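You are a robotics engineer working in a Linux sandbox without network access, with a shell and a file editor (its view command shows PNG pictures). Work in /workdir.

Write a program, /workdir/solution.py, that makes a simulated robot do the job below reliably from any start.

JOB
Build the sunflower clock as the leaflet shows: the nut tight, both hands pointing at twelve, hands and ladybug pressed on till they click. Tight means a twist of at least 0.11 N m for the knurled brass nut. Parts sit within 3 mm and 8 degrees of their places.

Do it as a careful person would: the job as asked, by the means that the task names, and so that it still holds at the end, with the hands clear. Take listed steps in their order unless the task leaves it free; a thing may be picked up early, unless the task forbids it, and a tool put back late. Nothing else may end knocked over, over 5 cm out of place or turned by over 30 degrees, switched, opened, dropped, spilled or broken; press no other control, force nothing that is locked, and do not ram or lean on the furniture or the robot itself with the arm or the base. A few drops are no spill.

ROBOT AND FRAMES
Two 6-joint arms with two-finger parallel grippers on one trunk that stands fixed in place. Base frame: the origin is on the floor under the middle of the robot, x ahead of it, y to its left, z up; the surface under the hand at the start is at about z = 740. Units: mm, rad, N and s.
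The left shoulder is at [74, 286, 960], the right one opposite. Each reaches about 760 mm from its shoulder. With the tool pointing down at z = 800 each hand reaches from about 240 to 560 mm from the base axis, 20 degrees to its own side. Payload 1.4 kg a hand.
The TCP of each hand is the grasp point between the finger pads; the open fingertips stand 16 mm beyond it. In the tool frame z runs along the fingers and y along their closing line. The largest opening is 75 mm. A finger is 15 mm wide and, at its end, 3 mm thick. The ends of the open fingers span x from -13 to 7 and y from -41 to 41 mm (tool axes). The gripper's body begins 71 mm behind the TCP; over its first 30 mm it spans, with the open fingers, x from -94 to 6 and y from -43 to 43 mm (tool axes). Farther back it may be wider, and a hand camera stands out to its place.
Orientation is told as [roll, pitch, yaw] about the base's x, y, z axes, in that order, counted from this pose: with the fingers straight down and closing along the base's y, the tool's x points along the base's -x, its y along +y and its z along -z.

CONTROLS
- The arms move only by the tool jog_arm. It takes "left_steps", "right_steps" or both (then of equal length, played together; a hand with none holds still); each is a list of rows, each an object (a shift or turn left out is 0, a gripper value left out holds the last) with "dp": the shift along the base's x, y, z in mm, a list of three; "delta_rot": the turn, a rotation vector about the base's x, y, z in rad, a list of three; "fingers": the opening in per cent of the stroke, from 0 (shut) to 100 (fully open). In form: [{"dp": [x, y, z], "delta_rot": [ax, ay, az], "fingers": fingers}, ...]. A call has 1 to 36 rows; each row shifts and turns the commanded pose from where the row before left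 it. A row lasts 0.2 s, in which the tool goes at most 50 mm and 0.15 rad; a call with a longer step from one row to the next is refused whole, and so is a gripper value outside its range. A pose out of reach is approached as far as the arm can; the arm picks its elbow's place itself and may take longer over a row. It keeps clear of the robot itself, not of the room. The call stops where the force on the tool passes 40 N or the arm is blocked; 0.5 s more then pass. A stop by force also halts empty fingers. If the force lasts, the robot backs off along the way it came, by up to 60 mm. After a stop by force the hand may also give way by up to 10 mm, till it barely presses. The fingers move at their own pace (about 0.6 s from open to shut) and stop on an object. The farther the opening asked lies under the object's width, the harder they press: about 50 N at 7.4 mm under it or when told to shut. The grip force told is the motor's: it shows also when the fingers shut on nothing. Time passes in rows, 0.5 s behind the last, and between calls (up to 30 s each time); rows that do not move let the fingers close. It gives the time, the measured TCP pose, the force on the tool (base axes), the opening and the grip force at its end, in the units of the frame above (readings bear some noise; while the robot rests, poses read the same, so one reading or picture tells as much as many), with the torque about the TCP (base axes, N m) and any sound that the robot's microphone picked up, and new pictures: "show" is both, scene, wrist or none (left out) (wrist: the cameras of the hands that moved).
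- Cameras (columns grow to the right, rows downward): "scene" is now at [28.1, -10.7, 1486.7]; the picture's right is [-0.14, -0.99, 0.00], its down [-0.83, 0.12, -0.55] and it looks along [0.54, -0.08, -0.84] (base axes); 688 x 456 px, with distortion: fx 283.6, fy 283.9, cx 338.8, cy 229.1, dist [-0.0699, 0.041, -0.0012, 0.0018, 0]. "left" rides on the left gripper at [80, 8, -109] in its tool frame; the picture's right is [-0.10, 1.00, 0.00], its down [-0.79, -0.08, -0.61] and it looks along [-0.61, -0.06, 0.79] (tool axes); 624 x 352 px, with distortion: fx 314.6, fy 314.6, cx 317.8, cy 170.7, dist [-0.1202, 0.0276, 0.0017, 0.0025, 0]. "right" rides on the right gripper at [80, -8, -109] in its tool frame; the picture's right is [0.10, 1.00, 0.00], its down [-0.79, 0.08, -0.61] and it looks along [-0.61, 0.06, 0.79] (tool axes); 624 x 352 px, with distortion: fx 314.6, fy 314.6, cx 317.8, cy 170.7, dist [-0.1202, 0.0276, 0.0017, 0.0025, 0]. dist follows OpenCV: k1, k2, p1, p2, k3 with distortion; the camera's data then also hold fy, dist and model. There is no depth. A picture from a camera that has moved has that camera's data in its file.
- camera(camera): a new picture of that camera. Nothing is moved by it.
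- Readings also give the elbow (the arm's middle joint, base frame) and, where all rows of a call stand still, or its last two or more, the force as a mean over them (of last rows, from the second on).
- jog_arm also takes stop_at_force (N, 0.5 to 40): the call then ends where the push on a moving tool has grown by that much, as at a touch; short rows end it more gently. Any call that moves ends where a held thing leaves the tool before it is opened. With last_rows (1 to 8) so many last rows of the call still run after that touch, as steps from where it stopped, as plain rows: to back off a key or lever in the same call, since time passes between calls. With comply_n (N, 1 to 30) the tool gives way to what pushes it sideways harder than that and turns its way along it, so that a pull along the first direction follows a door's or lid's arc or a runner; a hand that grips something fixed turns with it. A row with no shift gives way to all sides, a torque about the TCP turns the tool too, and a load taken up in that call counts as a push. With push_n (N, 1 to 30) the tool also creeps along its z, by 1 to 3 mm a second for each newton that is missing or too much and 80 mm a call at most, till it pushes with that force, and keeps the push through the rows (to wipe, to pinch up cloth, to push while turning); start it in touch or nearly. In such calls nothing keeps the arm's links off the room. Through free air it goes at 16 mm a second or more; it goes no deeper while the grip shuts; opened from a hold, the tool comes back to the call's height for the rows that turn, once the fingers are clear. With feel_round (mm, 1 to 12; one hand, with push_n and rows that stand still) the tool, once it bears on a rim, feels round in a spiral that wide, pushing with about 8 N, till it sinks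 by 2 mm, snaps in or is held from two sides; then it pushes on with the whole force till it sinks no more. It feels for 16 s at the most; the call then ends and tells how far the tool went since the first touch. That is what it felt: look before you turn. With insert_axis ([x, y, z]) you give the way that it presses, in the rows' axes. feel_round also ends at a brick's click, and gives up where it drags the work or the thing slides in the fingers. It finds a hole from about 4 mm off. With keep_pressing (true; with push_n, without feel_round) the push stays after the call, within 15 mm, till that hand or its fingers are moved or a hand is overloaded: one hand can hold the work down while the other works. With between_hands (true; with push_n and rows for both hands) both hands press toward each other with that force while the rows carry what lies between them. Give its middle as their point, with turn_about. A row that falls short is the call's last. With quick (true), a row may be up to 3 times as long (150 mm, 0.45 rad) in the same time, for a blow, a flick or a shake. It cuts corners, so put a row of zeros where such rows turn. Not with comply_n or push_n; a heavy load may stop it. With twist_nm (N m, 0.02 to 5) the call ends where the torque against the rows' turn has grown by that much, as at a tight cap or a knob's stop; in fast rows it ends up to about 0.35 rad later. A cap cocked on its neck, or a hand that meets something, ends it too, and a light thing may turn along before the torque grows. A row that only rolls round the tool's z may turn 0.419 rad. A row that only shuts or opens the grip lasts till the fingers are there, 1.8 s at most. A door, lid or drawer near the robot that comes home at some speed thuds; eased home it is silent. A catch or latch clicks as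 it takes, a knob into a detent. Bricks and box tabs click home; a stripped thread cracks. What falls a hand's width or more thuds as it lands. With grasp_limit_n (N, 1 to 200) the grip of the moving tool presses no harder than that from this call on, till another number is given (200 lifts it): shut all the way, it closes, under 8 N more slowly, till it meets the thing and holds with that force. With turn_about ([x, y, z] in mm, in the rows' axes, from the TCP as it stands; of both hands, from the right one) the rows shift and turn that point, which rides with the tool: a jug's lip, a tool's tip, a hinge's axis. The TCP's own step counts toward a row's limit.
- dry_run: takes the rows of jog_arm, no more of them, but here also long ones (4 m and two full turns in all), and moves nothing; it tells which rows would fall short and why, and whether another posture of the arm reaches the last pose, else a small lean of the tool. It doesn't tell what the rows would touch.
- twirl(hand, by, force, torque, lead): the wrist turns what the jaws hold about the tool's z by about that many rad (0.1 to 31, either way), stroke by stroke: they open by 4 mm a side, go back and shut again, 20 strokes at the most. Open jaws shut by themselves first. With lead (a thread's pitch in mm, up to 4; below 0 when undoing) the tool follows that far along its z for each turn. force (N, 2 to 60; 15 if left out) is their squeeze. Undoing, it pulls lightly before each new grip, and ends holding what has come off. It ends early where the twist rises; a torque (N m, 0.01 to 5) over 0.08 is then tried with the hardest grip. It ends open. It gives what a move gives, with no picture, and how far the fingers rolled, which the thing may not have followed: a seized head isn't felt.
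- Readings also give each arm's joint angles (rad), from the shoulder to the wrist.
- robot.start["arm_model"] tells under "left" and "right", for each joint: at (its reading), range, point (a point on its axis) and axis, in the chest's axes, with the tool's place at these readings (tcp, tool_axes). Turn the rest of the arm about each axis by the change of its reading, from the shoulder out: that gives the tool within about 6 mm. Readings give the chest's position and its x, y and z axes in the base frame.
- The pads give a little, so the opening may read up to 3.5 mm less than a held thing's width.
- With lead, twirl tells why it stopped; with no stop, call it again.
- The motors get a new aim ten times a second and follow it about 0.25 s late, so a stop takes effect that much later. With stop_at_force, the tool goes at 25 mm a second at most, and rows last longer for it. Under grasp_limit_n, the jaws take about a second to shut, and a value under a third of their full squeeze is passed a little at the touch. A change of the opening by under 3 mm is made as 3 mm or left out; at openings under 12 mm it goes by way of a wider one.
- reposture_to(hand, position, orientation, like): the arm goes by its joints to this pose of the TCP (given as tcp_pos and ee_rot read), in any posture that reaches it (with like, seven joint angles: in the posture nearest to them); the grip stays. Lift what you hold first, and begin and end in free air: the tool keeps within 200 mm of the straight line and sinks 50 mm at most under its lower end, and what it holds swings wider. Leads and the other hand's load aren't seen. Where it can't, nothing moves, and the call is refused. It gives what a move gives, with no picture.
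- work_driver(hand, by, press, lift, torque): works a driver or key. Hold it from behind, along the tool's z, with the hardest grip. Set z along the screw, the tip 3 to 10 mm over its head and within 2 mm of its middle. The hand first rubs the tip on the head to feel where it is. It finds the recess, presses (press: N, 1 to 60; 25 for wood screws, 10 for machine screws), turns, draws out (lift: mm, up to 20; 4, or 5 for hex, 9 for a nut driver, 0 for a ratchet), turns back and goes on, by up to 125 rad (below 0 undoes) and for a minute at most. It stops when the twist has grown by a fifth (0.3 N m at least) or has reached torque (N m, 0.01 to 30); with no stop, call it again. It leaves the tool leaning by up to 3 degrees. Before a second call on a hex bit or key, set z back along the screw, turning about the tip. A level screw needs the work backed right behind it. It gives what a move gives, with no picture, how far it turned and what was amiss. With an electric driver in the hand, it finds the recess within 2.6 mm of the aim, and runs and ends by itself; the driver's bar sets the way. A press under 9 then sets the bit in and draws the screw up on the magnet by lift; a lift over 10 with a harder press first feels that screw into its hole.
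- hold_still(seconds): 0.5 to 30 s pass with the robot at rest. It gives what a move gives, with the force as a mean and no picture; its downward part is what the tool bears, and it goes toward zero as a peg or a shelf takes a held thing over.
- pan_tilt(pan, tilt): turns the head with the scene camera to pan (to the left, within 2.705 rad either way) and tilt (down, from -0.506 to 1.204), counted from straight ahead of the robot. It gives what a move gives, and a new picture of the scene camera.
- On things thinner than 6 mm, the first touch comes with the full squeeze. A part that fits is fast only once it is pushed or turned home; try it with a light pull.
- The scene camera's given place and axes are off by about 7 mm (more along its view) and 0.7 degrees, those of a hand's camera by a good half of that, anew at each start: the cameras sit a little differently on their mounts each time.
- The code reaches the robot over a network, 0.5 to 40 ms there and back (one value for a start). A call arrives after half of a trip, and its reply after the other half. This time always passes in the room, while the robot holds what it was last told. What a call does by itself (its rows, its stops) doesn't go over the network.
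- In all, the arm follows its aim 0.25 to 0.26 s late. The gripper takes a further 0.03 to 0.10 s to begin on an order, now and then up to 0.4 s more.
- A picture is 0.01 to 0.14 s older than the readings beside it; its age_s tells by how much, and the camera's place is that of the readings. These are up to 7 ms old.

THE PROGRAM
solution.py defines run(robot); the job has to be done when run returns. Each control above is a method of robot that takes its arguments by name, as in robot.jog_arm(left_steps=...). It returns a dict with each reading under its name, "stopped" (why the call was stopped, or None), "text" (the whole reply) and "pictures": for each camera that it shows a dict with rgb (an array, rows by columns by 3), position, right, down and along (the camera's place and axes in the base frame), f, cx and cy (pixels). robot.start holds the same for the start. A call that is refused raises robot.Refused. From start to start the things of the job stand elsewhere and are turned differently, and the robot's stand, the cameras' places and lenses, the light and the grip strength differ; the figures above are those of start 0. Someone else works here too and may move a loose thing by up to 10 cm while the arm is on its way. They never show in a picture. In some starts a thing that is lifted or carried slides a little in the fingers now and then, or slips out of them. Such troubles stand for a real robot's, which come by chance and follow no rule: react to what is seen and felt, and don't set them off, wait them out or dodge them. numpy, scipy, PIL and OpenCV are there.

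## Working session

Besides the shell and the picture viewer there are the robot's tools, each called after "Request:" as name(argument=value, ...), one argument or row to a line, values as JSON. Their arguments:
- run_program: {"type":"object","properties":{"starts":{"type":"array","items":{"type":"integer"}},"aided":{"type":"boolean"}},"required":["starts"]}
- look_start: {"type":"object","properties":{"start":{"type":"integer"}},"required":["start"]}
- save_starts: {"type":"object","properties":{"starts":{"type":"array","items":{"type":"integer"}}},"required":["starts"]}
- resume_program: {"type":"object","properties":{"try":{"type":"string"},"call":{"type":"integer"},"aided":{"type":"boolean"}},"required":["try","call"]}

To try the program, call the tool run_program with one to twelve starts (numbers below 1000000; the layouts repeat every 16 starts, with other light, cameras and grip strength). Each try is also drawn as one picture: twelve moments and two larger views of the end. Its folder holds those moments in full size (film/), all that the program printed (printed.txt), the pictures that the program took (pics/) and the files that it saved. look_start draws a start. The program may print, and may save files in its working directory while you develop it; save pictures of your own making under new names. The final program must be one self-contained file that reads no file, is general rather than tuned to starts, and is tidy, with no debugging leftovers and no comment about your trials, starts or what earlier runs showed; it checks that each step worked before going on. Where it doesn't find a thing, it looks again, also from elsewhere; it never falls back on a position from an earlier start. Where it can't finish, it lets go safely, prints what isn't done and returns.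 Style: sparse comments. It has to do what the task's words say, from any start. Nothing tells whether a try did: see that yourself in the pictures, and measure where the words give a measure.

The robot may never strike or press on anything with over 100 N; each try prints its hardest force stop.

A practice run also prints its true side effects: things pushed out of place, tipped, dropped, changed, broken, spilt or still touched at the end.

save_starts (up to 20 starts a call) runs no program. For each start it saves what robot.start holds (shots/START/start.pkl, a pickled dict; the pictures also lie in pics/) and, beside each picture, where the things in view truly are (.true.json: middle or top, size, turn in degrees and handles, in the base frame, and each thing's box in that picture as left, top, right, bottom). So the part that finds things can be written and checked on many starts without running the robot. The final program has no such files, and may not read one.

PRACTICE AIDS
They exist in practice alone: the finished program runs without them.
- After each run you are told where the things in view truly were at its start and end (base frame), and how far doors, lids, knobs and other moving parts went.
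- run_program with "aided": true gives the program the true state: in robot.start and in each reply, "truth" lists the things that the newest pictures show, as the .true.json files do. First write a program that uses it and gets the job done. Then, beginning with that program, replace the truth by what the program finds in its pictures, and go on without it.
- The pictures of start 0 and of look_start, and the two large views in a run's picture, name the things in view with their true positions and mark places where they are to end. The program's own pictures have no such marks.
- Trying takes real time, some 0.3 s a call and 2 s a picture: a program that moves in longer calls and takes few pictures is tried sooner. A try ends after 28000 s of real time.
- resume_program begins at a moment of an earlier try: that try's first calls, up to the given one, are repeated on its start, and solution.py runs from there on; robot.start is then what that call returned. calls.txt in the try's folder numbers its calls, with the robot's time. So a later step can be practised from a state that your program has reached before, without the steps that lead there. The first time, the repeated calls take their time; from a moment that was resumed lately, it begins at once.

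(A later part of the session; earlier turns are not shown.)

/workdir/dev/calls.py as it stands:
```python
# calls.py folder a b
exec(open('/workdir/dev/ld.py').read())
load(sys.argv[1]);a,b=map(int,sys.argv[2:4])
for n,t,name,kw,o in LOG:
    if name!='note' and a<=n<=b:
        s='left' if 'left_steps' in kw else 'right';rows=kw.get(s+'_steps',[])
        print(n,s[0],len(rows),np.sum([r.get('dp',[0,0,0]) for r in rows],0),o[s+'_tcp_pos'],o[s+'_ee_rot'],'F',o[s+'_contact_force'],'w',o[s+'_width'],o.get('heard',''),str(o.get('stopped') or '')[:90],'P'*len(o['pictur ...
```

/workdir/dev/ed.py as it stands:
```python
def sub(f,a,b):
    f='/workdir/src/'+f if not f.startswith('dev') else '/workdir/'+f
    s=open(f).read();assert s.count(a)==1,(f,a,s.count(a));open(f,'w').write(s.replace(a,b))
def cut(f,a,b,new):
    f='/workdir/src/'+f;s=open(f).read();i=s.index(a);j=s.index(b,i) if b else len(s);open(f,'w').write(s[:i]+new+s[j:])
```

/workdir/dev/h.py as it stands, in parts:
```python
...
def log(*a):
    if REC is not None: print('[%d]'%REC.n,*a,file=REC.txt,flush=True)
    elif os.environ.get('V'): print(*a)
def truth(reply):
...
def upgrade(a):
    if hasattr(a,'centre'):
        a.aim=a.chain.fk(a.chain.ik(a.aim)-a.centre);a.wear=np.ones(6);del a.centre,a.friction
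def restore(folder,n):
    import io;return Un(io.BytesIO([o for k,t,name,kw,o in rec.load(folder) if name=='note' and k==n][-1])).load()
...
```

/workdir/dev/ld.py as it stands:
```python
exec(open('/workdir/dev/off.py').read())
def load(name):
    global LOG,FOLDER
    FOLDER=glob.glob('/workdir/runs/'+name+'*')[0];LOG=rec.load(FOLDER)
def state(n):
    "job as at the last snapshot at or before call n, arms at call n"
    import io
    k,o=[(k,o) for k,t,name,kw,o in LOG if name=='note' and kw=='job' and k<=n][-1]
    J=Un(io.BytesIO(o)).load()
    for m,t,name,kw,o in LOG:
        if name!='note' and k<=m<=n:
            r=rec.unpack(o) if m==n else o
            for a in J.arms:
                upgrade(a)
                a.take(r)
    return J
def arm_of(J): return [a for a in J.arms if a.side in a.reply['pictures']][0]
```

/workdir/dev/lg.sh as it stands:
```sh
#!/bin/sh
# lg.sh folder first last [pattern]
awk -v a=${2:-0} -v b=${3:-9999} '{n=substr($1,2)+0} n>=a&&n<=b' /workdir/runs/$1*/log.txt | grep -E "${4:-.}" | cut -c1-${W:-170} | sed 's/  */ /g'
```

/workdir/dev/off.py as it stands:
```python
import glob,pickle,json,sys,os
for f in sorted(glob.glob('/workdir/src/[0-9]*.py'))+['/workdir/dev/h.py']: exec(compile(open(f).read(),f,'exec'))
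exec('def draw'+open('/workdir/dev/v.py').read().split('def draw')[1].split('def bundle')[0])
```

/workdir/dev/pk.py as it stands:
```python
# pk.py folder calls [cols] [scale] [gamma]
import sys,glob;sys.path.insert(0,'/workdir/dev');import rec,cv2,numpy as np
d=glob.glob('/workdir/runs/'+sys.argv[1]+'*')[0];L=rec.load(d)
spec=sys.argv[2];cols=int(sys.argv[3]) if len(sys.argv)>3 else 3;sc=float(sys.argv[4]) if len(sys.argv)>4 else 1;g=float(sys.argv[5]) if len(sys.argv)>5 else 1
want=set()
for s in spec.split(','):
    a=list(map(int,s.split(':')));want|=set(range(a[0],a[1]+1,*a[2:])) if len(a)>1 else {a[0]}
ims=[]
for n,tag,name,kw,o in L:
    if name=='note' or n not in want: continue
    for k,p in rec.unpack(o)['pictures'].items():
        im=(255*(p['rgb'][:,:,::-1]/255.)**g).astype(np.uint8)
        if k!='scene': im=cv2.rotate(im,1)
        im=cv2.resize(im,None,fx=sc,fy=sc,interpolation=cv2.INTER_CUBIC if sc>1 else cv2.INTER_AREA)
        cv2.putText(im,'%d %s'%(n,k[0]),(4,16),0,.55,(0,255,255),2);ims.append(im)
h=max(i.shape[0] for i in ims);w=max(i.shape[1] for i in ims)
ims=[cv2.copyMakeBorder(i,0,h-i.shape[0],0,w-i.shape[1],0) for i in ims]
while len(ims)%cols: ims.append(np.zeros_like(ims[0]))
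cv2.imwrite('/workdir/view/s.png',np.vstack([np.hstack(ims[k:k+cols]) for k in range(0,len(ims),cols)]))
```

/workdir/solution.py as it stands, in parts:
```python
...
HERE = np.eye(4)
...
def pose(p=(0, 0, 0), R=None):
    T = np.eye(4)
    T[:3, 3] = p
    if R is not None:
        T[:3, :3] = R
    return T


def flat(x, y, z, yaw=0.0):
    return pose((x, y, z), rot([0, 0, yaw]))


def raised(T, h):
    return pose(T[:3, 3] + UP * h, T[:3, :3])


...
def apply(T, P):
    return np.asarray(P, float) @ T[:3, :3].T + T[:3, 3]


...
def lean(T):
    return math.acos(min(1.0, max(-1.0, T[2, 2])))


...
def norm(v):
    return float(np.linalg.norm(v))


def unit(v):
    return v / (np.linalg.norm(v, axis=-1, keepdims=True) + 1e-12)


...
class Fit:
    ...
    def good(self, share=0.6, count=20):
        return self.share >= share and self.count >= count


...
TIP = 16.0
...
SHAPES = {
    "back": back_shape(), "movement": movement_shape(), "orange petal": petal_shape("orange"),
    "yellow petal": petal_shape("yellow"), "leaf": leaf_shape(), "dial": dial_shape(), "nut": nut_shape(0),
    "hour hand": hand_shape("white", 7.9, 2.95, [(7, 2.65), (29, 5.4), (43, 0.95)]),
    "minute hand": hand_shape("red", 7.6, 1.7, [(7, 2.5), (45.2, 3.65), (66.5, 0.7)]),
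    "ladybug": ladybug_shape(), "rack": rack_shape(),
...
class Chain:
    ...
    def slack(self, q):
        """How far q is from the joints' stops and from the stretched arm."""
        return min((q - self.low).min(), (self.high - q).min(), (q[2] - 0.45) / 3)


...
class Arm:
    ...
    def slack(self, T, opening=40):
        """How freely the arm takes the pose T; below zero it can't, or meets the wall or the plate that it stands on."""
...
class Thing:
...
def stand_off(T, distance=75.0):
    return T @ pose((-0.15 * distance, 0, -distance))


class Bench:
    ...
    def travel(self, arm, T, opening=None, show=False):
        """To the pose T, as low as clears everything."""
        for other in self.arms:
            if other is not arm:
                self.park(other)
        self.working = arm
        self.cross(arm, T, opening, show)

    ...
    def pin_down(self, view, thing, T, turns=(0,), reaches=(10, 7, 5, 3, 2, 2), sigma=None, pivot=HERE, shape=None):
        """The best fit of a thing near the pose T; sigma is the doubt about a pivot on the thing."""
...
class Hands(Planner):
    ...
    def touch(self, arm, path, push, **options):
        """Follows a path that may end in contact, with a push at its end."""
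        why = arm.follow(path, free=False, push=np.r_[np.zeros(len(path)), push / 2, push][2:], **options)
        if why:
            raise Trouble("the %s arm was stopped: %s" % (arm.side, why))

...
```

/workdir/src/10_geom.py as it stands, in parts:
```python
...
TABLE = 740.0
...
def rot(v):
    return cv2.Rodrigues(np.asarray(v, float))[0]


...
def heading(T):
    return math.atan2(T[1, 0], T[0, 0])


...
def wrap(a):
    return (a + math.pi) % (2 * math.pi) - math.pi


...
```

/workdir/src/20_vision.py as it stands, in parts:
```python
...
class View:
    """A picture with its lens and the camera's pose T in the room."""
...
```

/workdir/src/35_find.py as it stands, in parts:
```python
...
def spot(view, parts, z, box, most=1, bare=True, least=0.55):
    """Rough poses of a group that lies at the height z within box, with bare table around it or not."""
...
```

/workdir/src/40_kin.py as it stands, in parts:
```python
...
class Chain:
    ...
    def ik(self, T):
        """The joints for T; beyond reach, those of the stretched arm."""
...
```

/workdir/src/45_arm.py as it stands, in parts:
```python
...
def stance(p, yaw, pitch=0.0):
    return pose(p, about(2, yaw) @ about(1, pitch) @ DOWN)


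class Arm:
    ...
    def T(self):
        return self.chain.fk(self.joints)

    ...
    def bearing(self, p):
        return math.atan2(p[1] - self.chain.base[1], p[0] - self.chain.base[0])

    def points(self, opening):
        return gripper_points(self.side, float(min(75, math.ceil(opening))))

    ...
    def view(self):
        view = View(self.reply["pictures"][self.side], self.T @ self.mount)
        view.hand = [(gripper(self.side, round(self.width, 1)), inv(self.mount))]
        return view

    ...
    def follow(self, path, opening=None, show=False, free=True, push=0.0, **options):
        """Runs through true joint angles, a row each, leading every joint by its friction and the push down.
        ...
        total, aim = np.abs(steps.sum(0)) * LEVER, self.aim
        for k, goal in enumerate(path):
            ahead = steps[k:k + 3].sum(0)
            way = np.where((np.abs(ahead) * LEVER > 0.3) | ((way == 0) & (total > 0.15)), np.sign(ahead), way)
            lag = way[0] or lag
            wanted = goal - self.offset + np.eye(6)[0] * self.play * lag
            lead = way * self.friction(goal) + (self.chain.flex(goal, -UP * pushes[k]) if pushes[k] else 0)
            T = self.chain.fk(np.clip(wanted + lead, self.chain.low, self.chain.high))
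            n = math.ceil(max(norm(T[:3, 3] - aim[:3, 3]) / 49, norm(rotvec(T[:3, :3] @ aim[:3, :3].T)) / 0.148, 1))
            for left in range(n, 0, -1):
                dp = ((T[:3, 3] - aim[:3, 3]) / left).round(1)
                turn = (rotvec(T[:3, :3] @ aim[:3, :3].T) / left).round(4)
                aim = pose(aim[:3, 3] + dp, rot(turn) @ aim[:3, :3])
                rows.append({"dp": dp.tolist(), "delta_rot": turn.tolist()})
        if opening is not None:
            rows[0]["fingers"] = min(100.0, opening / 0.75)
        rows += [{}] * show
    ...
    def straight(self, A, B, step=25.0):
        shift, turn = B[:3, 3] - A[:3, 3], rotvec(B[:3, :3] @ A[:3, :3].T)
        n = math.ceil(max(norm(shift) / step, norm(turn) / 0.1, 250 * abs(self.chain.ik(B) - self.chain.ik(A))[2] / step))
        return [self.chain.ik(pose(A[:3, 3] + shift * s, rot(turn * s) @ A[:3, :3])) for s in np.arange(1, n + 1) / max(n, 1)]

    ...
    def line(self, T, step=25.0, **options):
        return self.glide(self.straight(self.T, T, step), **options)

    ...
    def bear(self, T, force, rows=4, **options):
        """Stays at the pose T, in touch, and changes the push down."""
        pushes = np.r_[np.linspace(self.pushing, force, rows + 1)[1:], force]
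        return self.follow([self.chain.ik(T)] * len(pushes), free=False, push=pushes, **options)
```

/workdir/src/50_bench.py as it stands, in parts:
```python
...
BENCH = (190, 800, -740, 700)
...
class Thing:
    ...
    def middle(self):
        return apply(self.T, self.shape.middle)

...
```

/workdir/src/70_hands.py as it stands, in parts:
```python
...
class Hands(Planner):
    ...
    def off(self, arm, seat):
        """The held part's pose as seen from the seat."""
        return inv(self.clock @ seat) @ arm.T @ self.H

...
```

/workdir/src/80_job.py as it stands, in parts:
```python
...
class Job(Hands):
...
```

View /workdir/runs/033_start24/film.png

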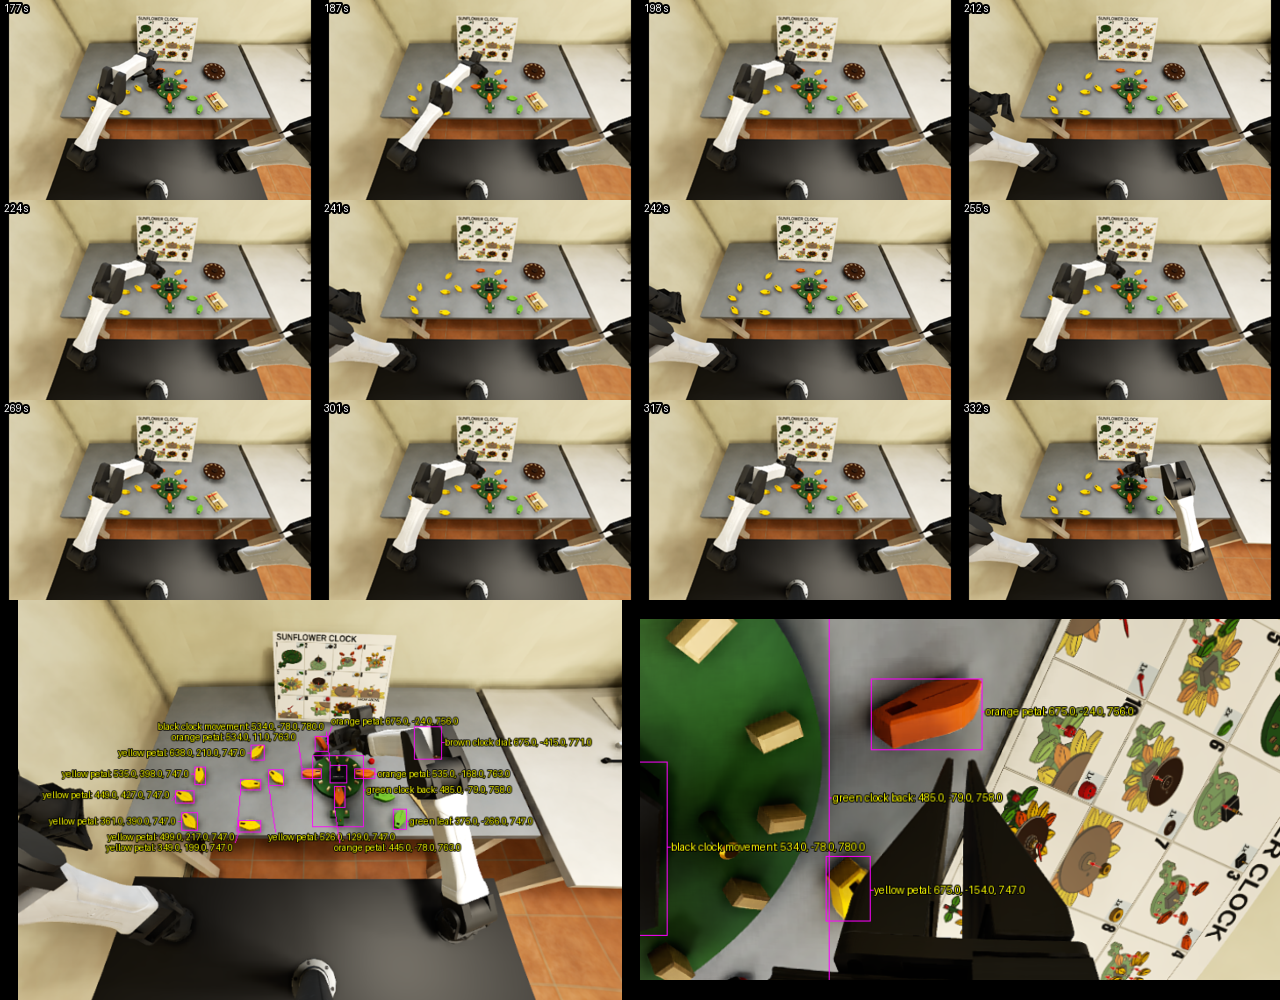

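```bash
cd /workdir && python dev/calls.py 033 104 107 | cut -c1-420; python dev/pk.py 033 91,92,105,113,121,129 3 0.68 1; cat > /tmp/a.py <<'E'
exec(open('/workdir/dev/ld.py').read())
load('033');last=None
for n,t,name,kw,o in LOG:
    if name=='note': continue
    th=[(x['centre'],x['yaw'],x.get('tilt')) for x in o.get('truth',[]) if 'orange' in x['name'] and x['centre'][0]>640]
    if th and th!=last: print(n,th);last=th
    if n==106: print(kw,o['stopped'])
E
python /tmp/a.py
```

```text
104 l 24 [ 441.9 -527.2 -125.4] [641.3, -11.1, 838.4] [0.838, 0.024, -2.396] F [-2.0, 0.9, 0.3] w 6.0   P
105 l 16 [ 46.5 -24.5 -35.3] [688.7, -36.4, 803.2] [0.838, 0.028, -2.395] F [-4.6, 2.2, 0.8] w 6.0   P
106 l 12 [-16.    8.5 -60.4] [703.7, -43.3, 812.3] [0.904, 0.066, -2.393] F [0.1, 0.1, -1.1] w 6.0  stopped in row 12 (left hand): the force on the tool passed its limit at 40 N (the reading 
107 l 2 [0. 0. 0.] [700.5, -41.2, 805.2] [0.884, 0.059, -2.394] F [0.9, -0.7, -0.1] w 6.0   
0 [([695.0, -23.0, 747.0], 88.0, 0)]
94 [([693.0, -22.0, 747.0], 88.0, 0)]
{'left_steps': [{'dp': [-0.4, 0.4, -4.4], 'delta_rot': [0.0004, 0.0022, -0.0002]}, {'dp': [0.6, -0.3, -1.2], 'delta_rot': [-0.0, -0.0005, 0.0]}, {'dp': [0.6, -0.4, -1.3], 'delta_rot': [-0.0001, -0.0005, 0.0001]}, {'dp': [0.6, -0.3, -1.3], 'delta_rot': [0.0, -0.0005, 0.0001]}, {'dp': [0.6, -0.3, -1.3], 'delta_rot': [0.0, -0.0006, 0.0001]}, {'dp': [0.6, -0.4, -1.3], 'delta_rot': [-0.0, -0.0005, 0.0001]}, {'dp': [0.7, -0.3, -1.3], 'delta_rot': [-0.0, -0.0005, 0.0001]}, {'dp': [0.6, -0.4, -1.3], 'delta_rot': [-0.0, -0.0005, 0.0001]}, {'dp': [0.6, -0.3, -1.3], 'delta_rot': [-0.0001, -0.0005, 0.0001]}, {'dp': [0.6, -0.4, -1.3], 'delta_rot': [0.0, -0.0005, 0.0001]}, {'dp': [-10.1, 5.4, -22.6], 'delta_rot': [0.026, 0.0576, 0.0032]},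 {'dp': [-11.0, 5.8, -21.8], 'delta_rot': [0.0261, 0.0576, 0.0035]}], 'show': 'none'} stopped in row 12 (left hand): the force on the tool passed its limit at 40 N (the readings are from after the stop); the commanded pose is now the measured one
115 [([692.0, -24.0, 747.0], 90.0, 0)]
122 [([693.0, -24.0, 748.0], 90.0, 3)]
123 [([695.0, -29.0, 747.0], 92.0, 0)]
131 [([675.0, -24.0, 756.0], 31.0, 90)]
```

View /workdir/view/s.png

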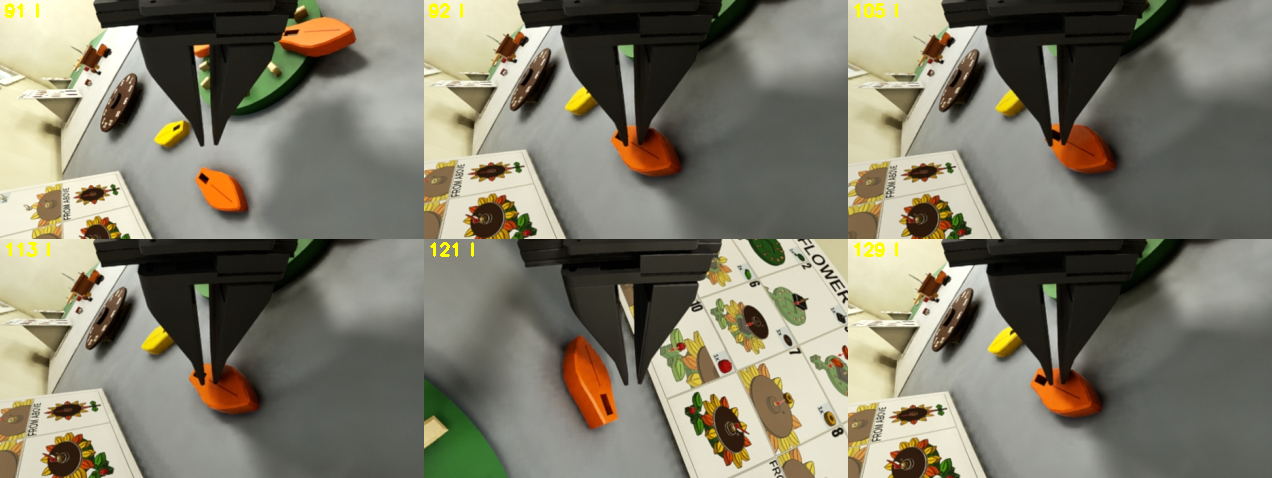

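```bash
cd /workdir && cat > /tmp/e.py <<'E'
exec(open('/workdir/dev/ed.py').read())
sub('45_arm.py',"n = math.ceil(max(norm(T[:3, 3] - aim[:3, 3]) / 49, norm(","n = math.ceil(max(norm(T[:3, 3] - aim[:3, 3]) / (49 if free else 10), norm(")
E
python /tmp/e.py; cat > dev/x2.py <<'E'

def run(robot):
    global REC
    REC=rec.Rec(robot);REC.txt=open('log.txt','w')
    J=restore('/workdir/runs/031_start24',90);REC.n=90
    for a in J.arms: a.reply=robot.start;upgrade(a)
    arm=J.arms[1]
    def where(p):
        x=min((x for x in arm.reply['truth'] if 'petal' in x['name']),key=lambda x:norm(np.array(x['centre'][:2])-p[:2]));return np.array(x['centre']),x['yaw'],x.get('tilt')
    p=np.array([535.,398,747])
    for a,spin,op,push in ((0,0,0,3),(.5,0,0,3),(.8,0,0,3),(.75,.8,0,3),(.75,1.57,0,3),(.8,0,10,3),(.8,0,0,1.2),(.3,1.57,0,3)):
        lane=unit((arm.chain.base-p)*[1,1,0])
        def at(p): return stance(np.r_[p[:2],754]-lane*8,math.atan2(-lane[1],-lane[0]),-a)@flat(0,0,-TIP,spin)@pose((-5*(spin==0 and a>0),0,0))
        J.travel(arm,stand_off(at(p),50),op,show=True);p,y,t=where(p)
        f=J.pin_down(arm.view(),Thing('yellow petal',HERE),flat(p[0],p[1],740,math.radians(y))@flat(-21.5,0,0))
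        m=apply(f.T,SHAPES['yellow petal'].middle) if f.good(.5,15) else p
        U=at(m);arm.line(raised(U,12),step=12)
        path=arm.straight(arm.T,U,5);J.touch(arm,path+path[-1:]*2,push);s=arm.T;F=arm.reply['left_contact_force']
        arm.follow(arm.straight(U,pose(lane*16)@U,4),free=False,push=push,show=True);e=arm.T
        p2,y2,t2=where(p);log('TRIAL',a,spin,op,push,'down',(s-U)[:3,3],F,'tip moved',(e-s)[:3,3],'petal',p2-p,y2-y,t2,arm.reply['left_contact_force'])
        arm.bear(arm.T,0,rows=2);arm.line(raised(arm.T,30),step=12);p=p2
E
cat src/[0-9]*.py dev/h.py dev/x2.py > solution.py
```

```text
(no output)
```

Request:
resume_program(
  try="031_start24",
  call=90,
  aided=true,
)

```text
start 24: the program crashed; ended at 182 s after 1 calls; force stops 1, the hardest at 40 N; side effects: none; picture: runs/034_start24/film.png
truly, at the start (base frame, mm): green clock back middle [485.0, -79.0, 758.0], turned -90.0 degrees; black clock movement middle [531.0, -255.0, 772.0], turned -69.0 degrees; orange petal middle [612.0, 78.0, 747.0], turned 117.0 degrees; yellow petal middle [526.0, 129.0, 747.0], turned -135.0 degrees; yellow petal middle [361.0, 390.0, 747.0], turned -135.0 degrees; orange petal middle [497.0, 334.0, 747.0], turned 16.0 degrees; yellow petal middle [638.0, 210.0, 747.0], turned 151.0 degrees; yellow petal middle [535.0, 398.0, 747.0], turned -168.0 degrees; orange petal middle [422.0, 146.0, 747.0], turned -17.0 degrees; yellow petal middle [499.0, 217.0, 747.0], turned 85.0 degrees; yellow petal middle [349.0, 199.0, 747.0], turned -97.0 degrees; orange petal middle [695.0, -23.0, 747.0], turned 88.0 degrees; yellow petal middle [449.0, 427.0, 747.0], turned -117.0 degrees; yellow petal middle [675.0, -154.0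, 747.0], turned -52.0 degrees; brown clock dial middle [675.0, -415.0, 771.0], turned -80.0 degrees; green leaf middle [375.0, -266.0, 747.0], turned -25.0 degrees
truly, at the end (base frame, mm): green clock back middle [485.0, -79.0, 758.0], turned -90.0 degrees; black clock movement middle [534.0, -78.0, 780.0], turned -90.0 degrees; orange petal middle [534.0, 11.0, 763.0], turned 90.0 degrees; yellow petal middle [526.0, 129.0, 747.0], turned -135.0 degrees; yellow petal middle [361.0, 390.0, 747.0], turned -135.0 degrees; orange petal middle [535.0, -168.0, 763.0], turned -90.0 degrees; yellow petal middle [638.0, 210.0, 747.0], turned 151.0 degrees; yellow petal middle [535.0, 398.0, 747.0], turned -168.0 degrees; orange petal middle [445.0, -78.0, 763.0], turned -180.0 degrees; yellow petal middle [499.0, 217.0, 747.0], turned 85.0 degrees; yellow petal middle [349.0, 199.0, 747.0], turned -97.0 degrees; orange petal middle [695.0, -23.0, 747.0], turned 88.0 degrees; yellow petal middle [675.0, -154.0, 747.0], turned -52.0 degrees; brown clock dial middle [675.0, -415.0, 771.0], turned -80.0 degrees; green leaf middle [375.0, -266.0, 747.0], turned -25.0 degrees; green leaf middle [454.0, -228.0, 747.0], turned -95.0 degrees
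Traceback (most recent call last):
  File "solution.py", line 2100, in run
    J.travel(arm,stand_off(at(p),50),op,show=True);p,y,t=where(p)
    ~~~~~~~~^^^^^^^^^^^^^^^^^^^^^^^^^^^^^^^^^^^^^^
  File "solution.py", line 1017, in travel
    self.cross(arm, T, opening, show)
    ~~~~~~~~~~^^^^^^^^^^^^^^^^^^^^^^^
  File "solution.py", line 1039, in cross
    arm.glide(rise + over[1:] + arm.straight(b, T, 30), opening=opening, show=show)
    ~~~~~~~~~^^^^^^^^^^^^^^^^^^^^^^^^^^^^^^^^^^^^^^^^^^^^^^^^^^^^^^^^^^^^^^^^^^^^^^
  File "solution.py", line 929, in glide
    return self.follow(path[1:-1] + [0.3 * path[max(-2, -len(path))] + 0.7 * path[-1], path[-1]], **options)
           ~~~~~~~~~~~^^^^^^^^^^^^^^^^^^^^^^^^^^^^^^^^^^^^^^^^^^^^^^^^^^^^^^^^^^^^^^^^^^^^^^^^^^^^^^^^^^^^^^
  File "solution.py", line 892, in follow
    raise Trouble("the %s arm was stopped: %s" % (self.side, why))
<run_path>.Trouble: the left arm was stopped: stopped in row 14 (left hand): the force on the tool passed its limit at 40 N (the readings are from after the stop); the commanded pose is now the measured one
```

```bash
cd /workdir && W=250 dev/lg.sh 034 0 999
```

```text
(no output)
```

```bash
cd /workdir && cat > /tmp/a.py <<'E'
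exec(open('/workdir/dev/ld.py').read())
load('034')
J=restore('/workdir/runs/031_start24',90);arm=J.arms[1];upgrade(arm);print(arm.wall,arm.T[:3,3],arm.q*1e3);aim=arm.aim
for n,t,name,kw,o in LOG:
    if name=='jog_arm':
        for r in kw['left_steps']:
            aim=pose(aim[:3,3]+r.get('dp',[0,0,0]),rot(r.get('delta_rot',[0,0,0]))@aim[:3,:3]);print(r,aim[:3,3],np.round(arm.chain.ik(aim),2).tolist())
        print({k:v for k,v in o.items() if k.startswith('left')})
E
python /tmp/a.py; ls runs/034_start24/film
```

```text
677.0 [528.1  20.  817.3] [-475.8 1093.8  792.7  924.6 2061.7 1077.3]
{'dp': [5.7, 17.8, -9.0], 'delta_rot': [0.0257, 0.0363, 0.0704], 'fingers': 0.0} [547.9  19.1 830.5] [-0.45, 1.1, 0.78, 0.94, 2.04, 1.03]
{'dp': [5.7, 17.8, -9.0], 'delta_rot': [0.0257, 0.0364, 0.0704]} [553.6  36.9 821.5] [-0.42, 1.13, 0.74, 0.97, 2.02, 0.99]
{'dp': [10.2, 31.1, -0.4], 'delta_rot': [0.0326, 0.0429, 0.1319]} [563.8  68.  821.1] [-0.37, 1.15, 0.69, 1.02, 1.99, 0.91]
{'dp': [8.1, 31.2, -0.3], 'delta_rot': [0.0306, 0.0416, 0.1327]} [571.9  99.2 820.8] [-0.32, 1.17, 0.65, 1.06, 1.95, 0.83]
{'dp': [6.1, 31.3, -0.3], 'delta_rot': [0.0288, 0.0401, 0.1335]} [578.  130.5 820.5] [-0.27, 1.19, 0.6, 1.1, 1.91, 0.75]
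{'dp': [4.1, 31.2, -0.3], 'delta_rot': [0.0272, 0.0387, 0.1342]} [582.1 161.7 820.2] [-0.21, 1.21, 0.55, 1.15, 1.88, 0.67]
{'dp': [2.2, 31.0, -0.3], 'delta_rot': [0.0261, 0.037, 0.1347]} [584.3 192.7 819.9] [-0.16, 1.24, 0.51, 1.19, 1.84, 0.59]
{'dp': [0.4, 30.6, -0.3], 'delta_rot': [0.025, 0.0353, 0.1351]} [584.7 223.3 819.6] [-0.11, 1.26, 0.46, 1.23, 1.81, 0.51]
{'dp': [-1.4, 30.2, -5.4], 'delta_rot': [0.0244, 0.0336, 0.1354]} [583.3 253.5 814.2] [-0.06, 1.27, 0.46, 1.24, 1.77, 0.43]
{'dp': [-3.0, 29.7, 0.0], 'delta_rot': [0.0239, 0.0319, 0.1356]} [580.3 283.2 814.2] [-0.01, 1.29, 0.41, 1.28, 1.73, 0.35]
{'dp': [-4.6, 29.2, 0.2], 'delta_rot': [0.0238, 0.0303, 0.1356]} [575.7 312.4 814.4] [0.04, 1.32, 0.37, 1.32, 1.7, 0.27]
{'dp': [-6.2, 28.5, 0.3], 'delta_rot': [0.0238, 0.0287, 0.1355]} [569.5 340.9 814.7] [0.09, 1.34, 0.33, 1.36, 1.66, 0.19]
{'dp': [-7.7, 27.9, 0.3], 'delta_rot': [0.0242, 0.0271, 0.1353]} [561.8 368.8 815. ] [0.14, 1.35, 0.3, 1.4, 1.63, 0.1]
{'dp': [-6.2, 19.1, 0.2], 'delta_rot': [0.0173, 0.0182, 0.0945]} [555.6 387.9 815.2] [0.18, 1.36, 0.27, 1.42, 1.6, 0.05]
{'dp': [-2.8, 8.1, 0.1], 'delta_rot': [0.0075, 0.0076, 0.0404]} [552.8 396.  815.3] [0.2, 1.38, 0.24, 1.44, 1.59, 0.02]
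{} [552.8 396.  815.3] [0.2, 1.38, 0.24, 1.44, 1.59, 0.02]
{'left_tcp_pos': [582.2, 340.0, 788.6], 'left_ee_rot': [-0.079, -0.176, -0.075], 'left_contact_force': [2.9, 1.4, 0.0], 'left_moment': [0.02, 0.05, 0.03], 'left_width': 0.0, 'left_grip_force': 0.1, 'left_joint angles': [-0.096, 1.323, 0.0, 0.459, 1.199, 1.463, -0.169], 'left_elbow': [334.8, 327.1, 1024.9], "left joints allow a turn about the tool's z of": [1.92, -2.269]}
00_177s.png
01_177s.png
02_177s.png
03_177s.png
04_177s.png
05_177s.png
06_182s.png
07_182s.png
08_182s.png
09_182s.png
10_182s.png
11_182s.png
```

View /workdir/runs/034_start24/film.png

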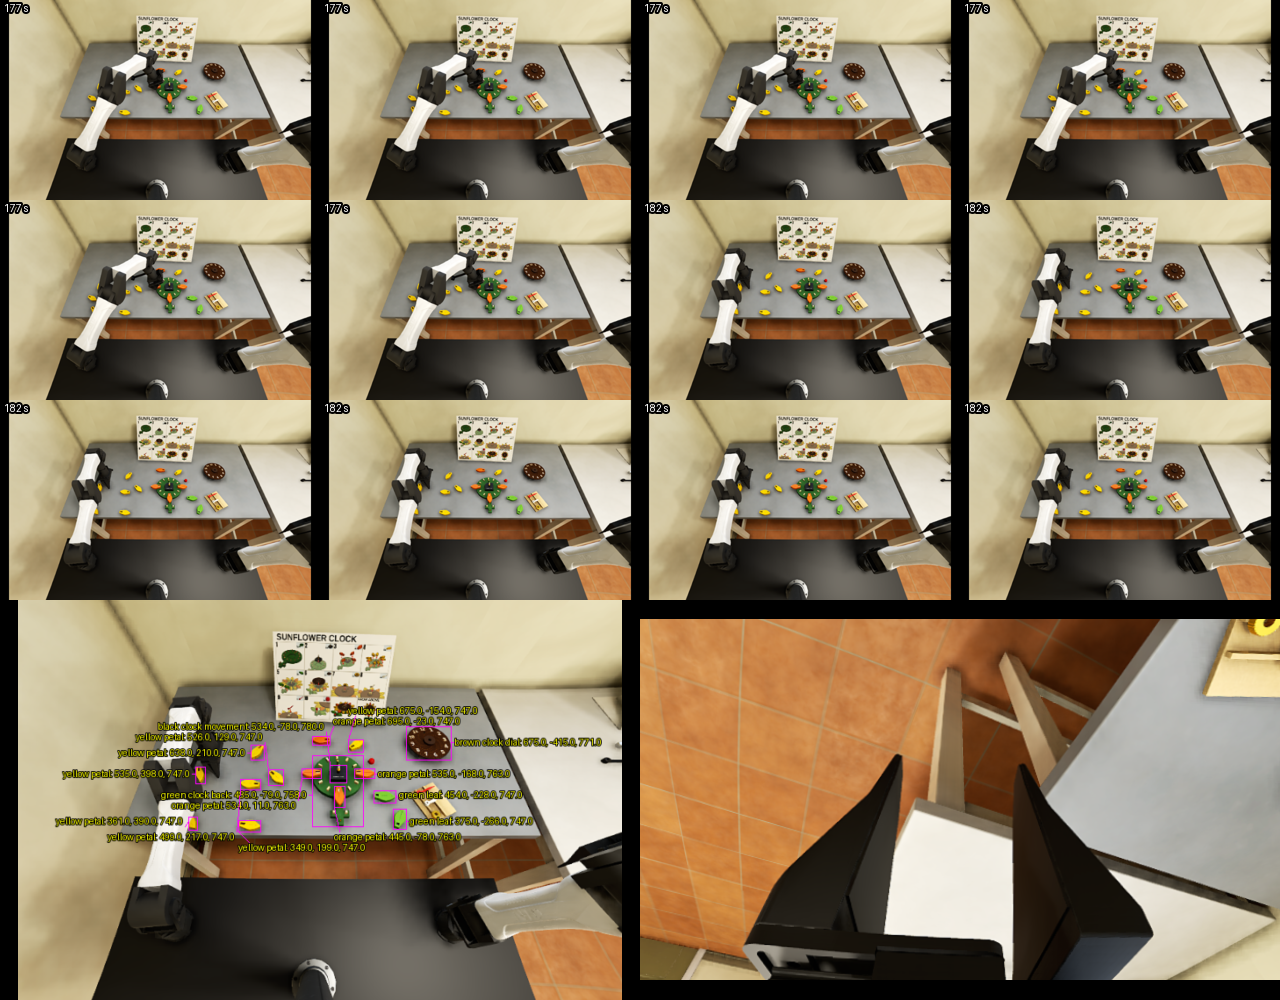

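```bash
cd /workdir && python - <<'E'
s=open('dev/x2.py').read()
s=s.replace("p=np.array([535.,398,747])","p=np.array([638.,210,747])")
s=s.replace("((0,0,0,3),(.5,0,0,3),(.8,0,0,3),(.75,.8,0,3),(.75,1.57,0,3),(.8,0,10,3),(.8,0,0,1.2),(.3,1.57,0,3)):","((.8,0,0,3),(.75,.8,0,3),(.75,1.57,0,3),(.8,0,10,3),(.8,0,0,1.2),(.55,0,0,3),(.3,1.57,0,3),(0,0,0,3)):\n        if a<.4 and p[0]>520: p=np.array([499.,217,747])")
s=s.replace("        J.travel(","        if arm.slack(stand_off(at(p),50))<.02 or arm.slack(at(p))<.02: log('skip',a,spin);continue\n        J.travel(")
open('dev/x2.py','w').write(s)
E
cat src/[0-9]*.py dev/h.py dev/x2.py > solution.py
```

```text
(no output)
```

Request:
resume_program(
  try="031_start24",
  call=90,
  aided=true,
)

```text
start 24: the program ran to its end; ended at 266 s after 48 calls; force stops 0; side effects: none; picture: runs/035_start24/film.png
truly, at the start (base frame, mm): green clock back middle [485.0, -79.0, 758.0], turned -90.0 degrees; black clock movement middle [531.0, -255.0, 772.0], turned -69.0 degrees; orange petal middle [612.0, 78.0, 747.0], turned 117.0 degrees; yellow petal middle [526.0, 129.0, 747.0], turned -135.0 degrees; yellow petal middle [361.0, 390.0, 747.0], turned -135.0 degrees; orange petal middle [497.0, 334.0, 747.0], turned 16.0 degrees; yellow petal middle [638.0, 210.0, 747.0], turned 151.0 degrees; yellow petal middle [535.0, 398.0, 747.0], turned -168.0 degrees; orange petal middle [422.0, 146.0, 747.0], turned -17.0 degrees; yellow petal middle [499.0, 217.0, 747.0], turned 85.0 degrees; yellow petal middle [349.0, 199.0, 747.0], turned -97.0 degrees; orange petal middle [695.0, -23.0, 747.0], turned 88.0 degrees; yellow petal middle [449.0, 427.0, 747.0], turned -117.0 degrees; yellow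 petal middle [675.0, -154.0, 747.0], turned -52.0 degrees; brown clock dial middle [675.0, -415.0, 771.0], turned -80.0 degrees; green leaf middle [375.0, -266.0, 747.0], turned -25.0 degrees
truly, at the end (base frame, mm): green clock back middle [485.0, -79.0, 758.0], turned -90.0 degrees; black clock movement middle [534.0, -78.0, 780.0], turned -90.0 degrees; orange petal middle [534.0, 11.0, 763.0], turned 90.0 degrees; yellow petal middle [526.0, 129.0, 747.0], turned -135.0 degrees; yellow petal middle [361.0, 390.0, 747.0], turned -135.0 degrees; orange petal middle [535.0, -168.0, 763.0], turned -90.0 degrees; yellow petal middle [608.0, 207.0, 747.0], turned 162.0 degrees; yellow petal middle [535.0, 398.0, 747.0], turned -168.0 degrees; orange petal middle [445.0, -78.0, 763.0], turned -180.0 degrees; yellow petal middle [461.0, 223.0, 747.0], turned 85.0 degrees; yellow petal middle [349.0, 199.0, 747.0], turned -97.0 degrees; orange petal middle [695.0, -23.0, 747.0], turned 88.0 degrees; yellow petal middle [675.0, -154.0, 747.0], turned -52.0 degrees; brown clock dial middle [675.0, -415.0, 771.0], turned -80.0 degrees; green leaf middle [375.0, -266.0, 747.0], turned -25.0 degrees; green leaf middle [454.0, -228.0, 747.0], turned -95.0 degrees
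```

```bash
cd /workdir && W=250 dev/lg.sh 035 0 999
```

```text
[91] yellow petal 0.03 0 [ 0.1 1.3 -0.2 0. 0. 1.6]
[94] TRIAL 0.8 0 0 3 down [-4.4 0.8 -6.6] [-1.3, -0.8, 1.9] tip moved [-17.8 2.7 -0. ] petal [-21. 0. 0.] 10.0 0 [1.9, 0.0, 0.0]
[97] yellow petal 0.96 32 [13.1 -4.1 -1.8 0. 0.1 -0.2]
[100] TRIAL 0.75 0.8 0 3 down [ 2.5 -0.1 0.9] [-2.0, 0.7, 4.2] tip moved [-16.2 6.5 1.7] petal [-3. -4. 0.] 0.0 0 [2.9, -0.3, 0.4]
[103] yellow petal 0.96 57 [13.6 -3.8 -0.7 -0.1 0. 0.5]
[106] TRIAL 0.75 1.57 0 3 down [-0.8 0.2 -1. ] [-0.3, 0.4, 2.4] tip moved [-13.8 1.3 1.3] petal [-4. 1. 0.] 0.0 0 [1.4, 0.3, 0.3]
[109] yellow petal 0.36 11 [ 9.5 -2.1 0.3 0. 0. -5.3]
[112] TRIAL 0.8 0 10 3 down [-1.3 2.6 -2.1] [0.8, -0.2, 3.5] tip moved [-16.2 1. 1.8] petal [0. 0. 0.] 0.0 0 [0.5, 0.1, 2.1]
[115] yellow petal 0.83 24 [11.8 -4.9 -2.4 -0. 0.1 -0.4]
[118] TRIAL 0.8 0 0 1.2 down [-0.1 -0.8 -1.1] [-1.4, 1.3, 1.1] tip moved [-15.1 3.6 1.6] petal [0. 0. 0.] 0.0 0 [2.5, -1.4, 0.2]
[121] yellow petal 0.11 5 [ 1.8 -2.5 -0.1 0. 0. -2.9]
[124] TRIAL 0.55 0 0 3 down [-2.8 0.7 -2.6] [-1.7, 0.2, 5.4] tip moved [-11.4 1.7 1.5] petal [-2. 0. 0.] 0.0 0 [2.9, -0.9, 0.7]
[127] yellow petal 0.08 5 [ 0.4 -0.4 -0. -0. -0. -0.9]
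[130] TRIAL 0.3 1.57 0 3 down [-4.1 0.8 -4.2] [-0.4, 0.0, 2.0] tip moved [-15. 4.2 -1.2] petal [-18. 1. 0.] 6.0 0 [2.0, 0.3, -0.2]
[133] yellow petal 0.04 2 [-0.1 -1. 0. 0. 0. 1.7]
[136] TRIAL 0 0 0 3 down [-2.7 0.8 -7.9] [-2.3, 0.3, 1.6] tip moved [-16.5 3.1 -1.4] petal [-17. 4. 0.] -6.0 0 [2.1, -0.7, -0.8]
```

```bash
cd /workdir && cat > /tmp/a.py <<'E'
exec(open('/workdir/dev/off.py').read())
for k in range(16):
    st=pickle.load(open('shots/%d/start.pkl'%k,'rb'))
    class R: start=st
    J=Job(R);th=truth({'truth':(lambda j:j if isinstance(j,list) else j['things'])(json.load(open('shots/%d/pics/000_scene.true.json'%k)))})
    v=View(st['pictures']['scene']);C=[T for n,T in th if n=='back'][0]
    L=[Thing(n,T) for n,T in th if n!='back']+[Thing('ladybug',T) for T in spot(v,[(SHAPES['ladybug'],HERE)],TABLE,BENCH,least=.7)]
    for kind in ('leaf','yellow petal','orange petal'):
        L+=[Thing(kind,T) for T in spot(v,[(SHAPES[kind],HERE)],TABLE,BENCH,8,least=.6) if all(norm(apply(T,SHAPES[kind].middle)-t.middle)>30 for t in L) and norm((T-C)[:2,3])>100]
    s=[]
    for t in L:
        rs=[norm((t.middle-a.chain.base)[:2]) for a in J.arms];a=J.arms[int(np.argmin(rs))]
        if min(rs)>625:
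            ang=wrap(heading(t.T)-a.bearing(t.middle))*57.3
            s.append('%s(%.0f,%.0f) r%.0f/%.0f ang%.0f hole%.0f'%(t.kind[:3],*t.middle[:2],*rs,ang,norm((t.T[:3,3]-a.chain.base)[:2])))
    print(k,'clock',C[:2,3],len(L),'; '.join(s))
arm=J.arms[0]
for spin in (0,.6,1.0,1.57,2.0):
    s=''
    for a in (.5,.65,.75,.85,.9,1.0,1.1):
        for r in np.arange(800,500,-1.):
            U=stance(arm.chain.base+[r,0,TABLE+6],0,-a)@flat(0,0,-TIP,spin)
            if arm.slack(U,0)>.015: break
        s+=' a%.2f r%.0f low%3.0f|'%(a,r,apply(U,arm.points(0)[arm.points(0)[:,2]<-30])[:,2].min()-TABLE)
    print(spin,s)
E
python /tmp/a.py
```

```text
0 clock [ 459.5 -200. ] 16 
1 clock [ 428.5 -193. ] 17 
2 clock [ 459.5 -100. ] 16 
3 clock [ 453.5 -207.2] 17 
4 clock [425.5 -45.3] 16 
5 clock [457.5 -35.2] 17 
6 clock [488.9 -83.6] 16 yel(690,172) r787/643 ang31 hole624; ora(662,47) r695/653 ang16 hole632; yel(671,-96) r644/728 ang105 hole650
7 clock [ 492.4 -131.2] 16 yel(670,116) r738/637 ang14 hole616; yel(674,11) r688/679 ang-164 hole699
8 clock [533.5 -78. ] 17 ora(695,-22) r693/712 ang64 hole684; yel(675,-154) r632/764 ang-65 hole623; dia(675,-415) r626/943 ang21 hole626
9 clock [523.6 -83.8] 16 yel(736,171) r824/688 ang84 hole686; yel(676,80) r724/654 ang-48 hole640; dia(688,-430) r641/963 ang22 hole641
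10 clock [ 509.5 -100. ] 17 mov(663,-135) r625/743 ang-150 hole625; ora(661,-34) r657/687 ang18 hole637; yel(664,97) r723/637 ang97 hole640
11 clock [ 559.5 -100. ] 17 yel(698,43) r724/688 ang80 hole685; lad(709,-239) r652/844 ang145 hole652
12 clock [513.2 -13.7] 15 
13 clock [ 488.5 -137.8] 17 yel(662,-111) r631/729 ang87 hole630; yel(637,27) r663/638 ang175 hole660
14 clock [ 509.5 -150. ] 16 yel(658,-99) r631/719 ang73 hole625
15 clock [ 553.5 -149.2] 17 ora(708,89) r756/681 ang-22 hole662; dia(747,-462) r706/1026 ang-16 hole706
0  a0.50 r615 low 47| a0.65 r651 low 37| a0.75 r674 low 22| a0.85 r695 low  7| a0.90 r705 low  0| a1.00 r722 low-17| a1.10 r737 low-33|
0.6  a0.50 r621 low 50| a0.65 r657 low 37| a0.75 r679 low 23| a0.85 r699 low  8| a0.90 r709 low  0| a1.00 r725 low-14| a1.10 r739 low-31|
1.0  a0.50 r632 low 48| a0.65 r667 low 40| a0.75 r688 low 34| a0.85 r707 low 22| a0.90 r715 low 16| a1.00 r730 low  2| a1.10 r742 low-11|
1.57  a0.50 r653 low 46| a0.65 r685 low 38| a0.75 r704 low 33| a0.85 r720 low 28| a0.90 r728 low 25| a1.00 r740 low 19| a1.10 r749 low 10|
2.0  a0.50 r669 low 36| a0.65 r699 low 25| a0.75 r717 low 15| a0.85 r731 low  5| a0.90 r738 low -1| a1.00 r748 low-11| a1.10 r754 low-21|
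```

```bash
cd /workdir && cat > dev/x2.py <<'E'

def run(robot):
    global REC
    REC=rec.Rec(robot);REC.txt=open('log.txt','w')
    J=restore('/workdir/runs/031_start24',90);REC.n=90
    for a in J.arms: a.reply=robot.start;upgrade(a)
    arm=J.arms[1]
    for r,a in ((600,.7),(620,.85),(620,.92),(620,1.0),(620,1.1),(690,.85),(705,.92)):
        U=stance(arm.chain.base+[r,0,TABLE+5],0,-a)@flat(0,0,-TIP)
        log('slack',arm.slack(U)*100)
        J.travel(arm,raised(U,55),40)
        path=arm.straight(arm.T,raised(U,-2),4);J.touch(arm,path+path[-1:]*2,1.5)
        P=apply(arm.T,arm.points(40));k=arm.points(40)[:,2]
        log('TRIAL',r,a*100,'tip',apply(arm.T,(0,0,16)),'lean',lean(arm.T)*57.3,'finger low %.1f camera low %.1f'%(P[k>0,2].min()-TABLE,P[-18:,2].min()-TABLE),arm.reply['left_contact_force'],arm.reply['left_moment'])
        REC.camera(camera='scene')
        arm.bear(arm.T,0,rows=2);arm.line(raised(arm.T,40),step=12)
E
cat src/[0-9]*.py dev/h.py dev/x2.py > solution.py
```

```text
(no output)
```

Request:
resume_program(
  try="031_start24",
  call=90,
  aided=true,
)

```text
start 24: the program ran to its end; ended at 239 s after 35 calls; force stops 0; side effects: none; picture: runs/036_start24/film.png
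truly, at the start (base frame, mm): green clock back middle [485.0, -79.0, 758.0], turned -90.0 degrees; black clock movement middle [531.0, -255.0, 772.0], turned -69.0 degrees; orange petal middle [612.0, 78.0, 747.0], turned 117.0 degrees; yellow petal middle [526.0, 129.0, 747.0], turned -135.0 degrees; yellow petal middle [361.0, 390.0, 747.0], turned -135.0 degrees; orange petal middle [497.0, 334.0, 747.0], turned 16.0 degrees; yellow petal middle [638.0, 210.0, 747.0], turned 151.0 degrees; yellow petal middle [535.0, 398.0, 747.0], turned -168.0 degrees; orange petal middle [422.0, 146.0, 747.0], turned -17.0 degrees; yellow petal middle [499.0, 217.0, 747.0], turned 85.0 degrees; yellow petal middle [349.0, 199.0, 747.0], turned -97.0 degrees; orange petal middle [695.0, -23.0, 747.0], turned 88.0 degrees; yellow petal middle [449.0, 427.0, 747.0], turned -117.0 degrees; yellow petal middle [675.0, -154.0, 747.0], turned -52.0 degrees; brown clock dial middle [675.0, -415.0, 771.0], turned -80.0 degrees; green leaf middle [375.0, -266.0, 747.0], turned -25.0 degrees
truly, at the end (base frame, mm): green clock back middle [485.0, -79.0, 758.0], turned -90.0 degrees; black clock movement middle [534.0, -78.0, 780.0], turned -90.0 degrees; orange petal middle [534.0, 11.0, 763.0], turned 90.0 degrees; yellow petal middle [526.0, 129.0, 747.0], turned -135.0 degrees; yellow petal middle [361.0, 390.0, 747.0], turned -135.0 degrees; orange petal middle [535.0, -168.0, 763.0], turned -90.0 degrees; yellow petal middle [638.0, 210.0, 747.0], turned 151.0 degrees; orange petal middle [445.0, -78.0, 763.0], turned -180.0 degrees; yellow petal middle [499.0, 217.0, 747.0], turned 85.0 degrees; yellow petal middle [349.0, 199.0, 747.0], turned -97.0 degrees; orange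 petal middle [695.0, -23.0, 747.0], turned 88.0 degrees; yellow petal middle [675.0, -154.0, 747.0], turned -52.0 degrees; brown clock dial middle [675.0, -415.0, 771.0], turned -80.0 degrees; green leaf middle [375.0, -266.0, 747.0], turned -25.0 degrees; green leaf middle [454.0, -228.0, 747.0], turned -95.0 degrees; knurled brass nut middle [381.0, -377.0, 762.0], turned 116.0 degrees
```

```bash
cd /workdir && W=250 dev/lg.sh 036 0 999
```

```text
[90] slack 27.985241638448638
[92] TRIAL 600 70.0 tip [657.9 298.1 739.9] lean 140.1733877731312 finger low -4.6 camera low 24.1 [-0.3, 0.8, 4.5] [0.07, 0.09, -0.03]
[95] slack 30.989551962435595
[97] TRIAL 620 85.0 tip [678.8 301.3 741. ] lean 131.74230730202365 finger low -4.2 camera low 3.6 [0.1, -1.0, 2.1] [0.04, 0.08, 0.0]
[100] slack 34.07598664929288
[102] TRIAL 620 92.0 tip [677.8 302.4 741.2] lean 127.78479309185502 finger low -4.3 camera low -6.5 [-1.4, 0.5, 3.6] [0.08, 0.09, 0.03]
[105] slack 37.02196075158375
[107] TRIAL 620 100.0 tip [678. 299.8 743.7] lean 123.65858974860362 finger low -2.1 camera low -16.2 [-3.0, -0.4, 5.4] [0.05, 0.88, 0.02]
[110] slack 39.91006619240618
[112] TRIAL 620 110.00000000000001 tip [681. 299.9 759.2] lean 117.85903167317319 finger low 13.0 camera low -17.8 [-6.2, 0.8, 15.3] [0.02, 2.5, -0.06]
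[115] slack 6.318589783492606
[117] TRIAL 690 85.0 tip [749. 300.4 740.8] lean 131.62679875329277 finger low -4.5 camera low 3.0 [3.0, -0.7, 4.4] [0.14, 0.1, 0.09]
[120] slack 5.112244125766483
[122] TRIAL 705 92.0 tip [763.8 300.7 740.8] lean 127.95480113659838 finger low -4.8 camera low -6.5 [2.0, -0.7, 1.2] [0.03, 0.07, 0.01]
```

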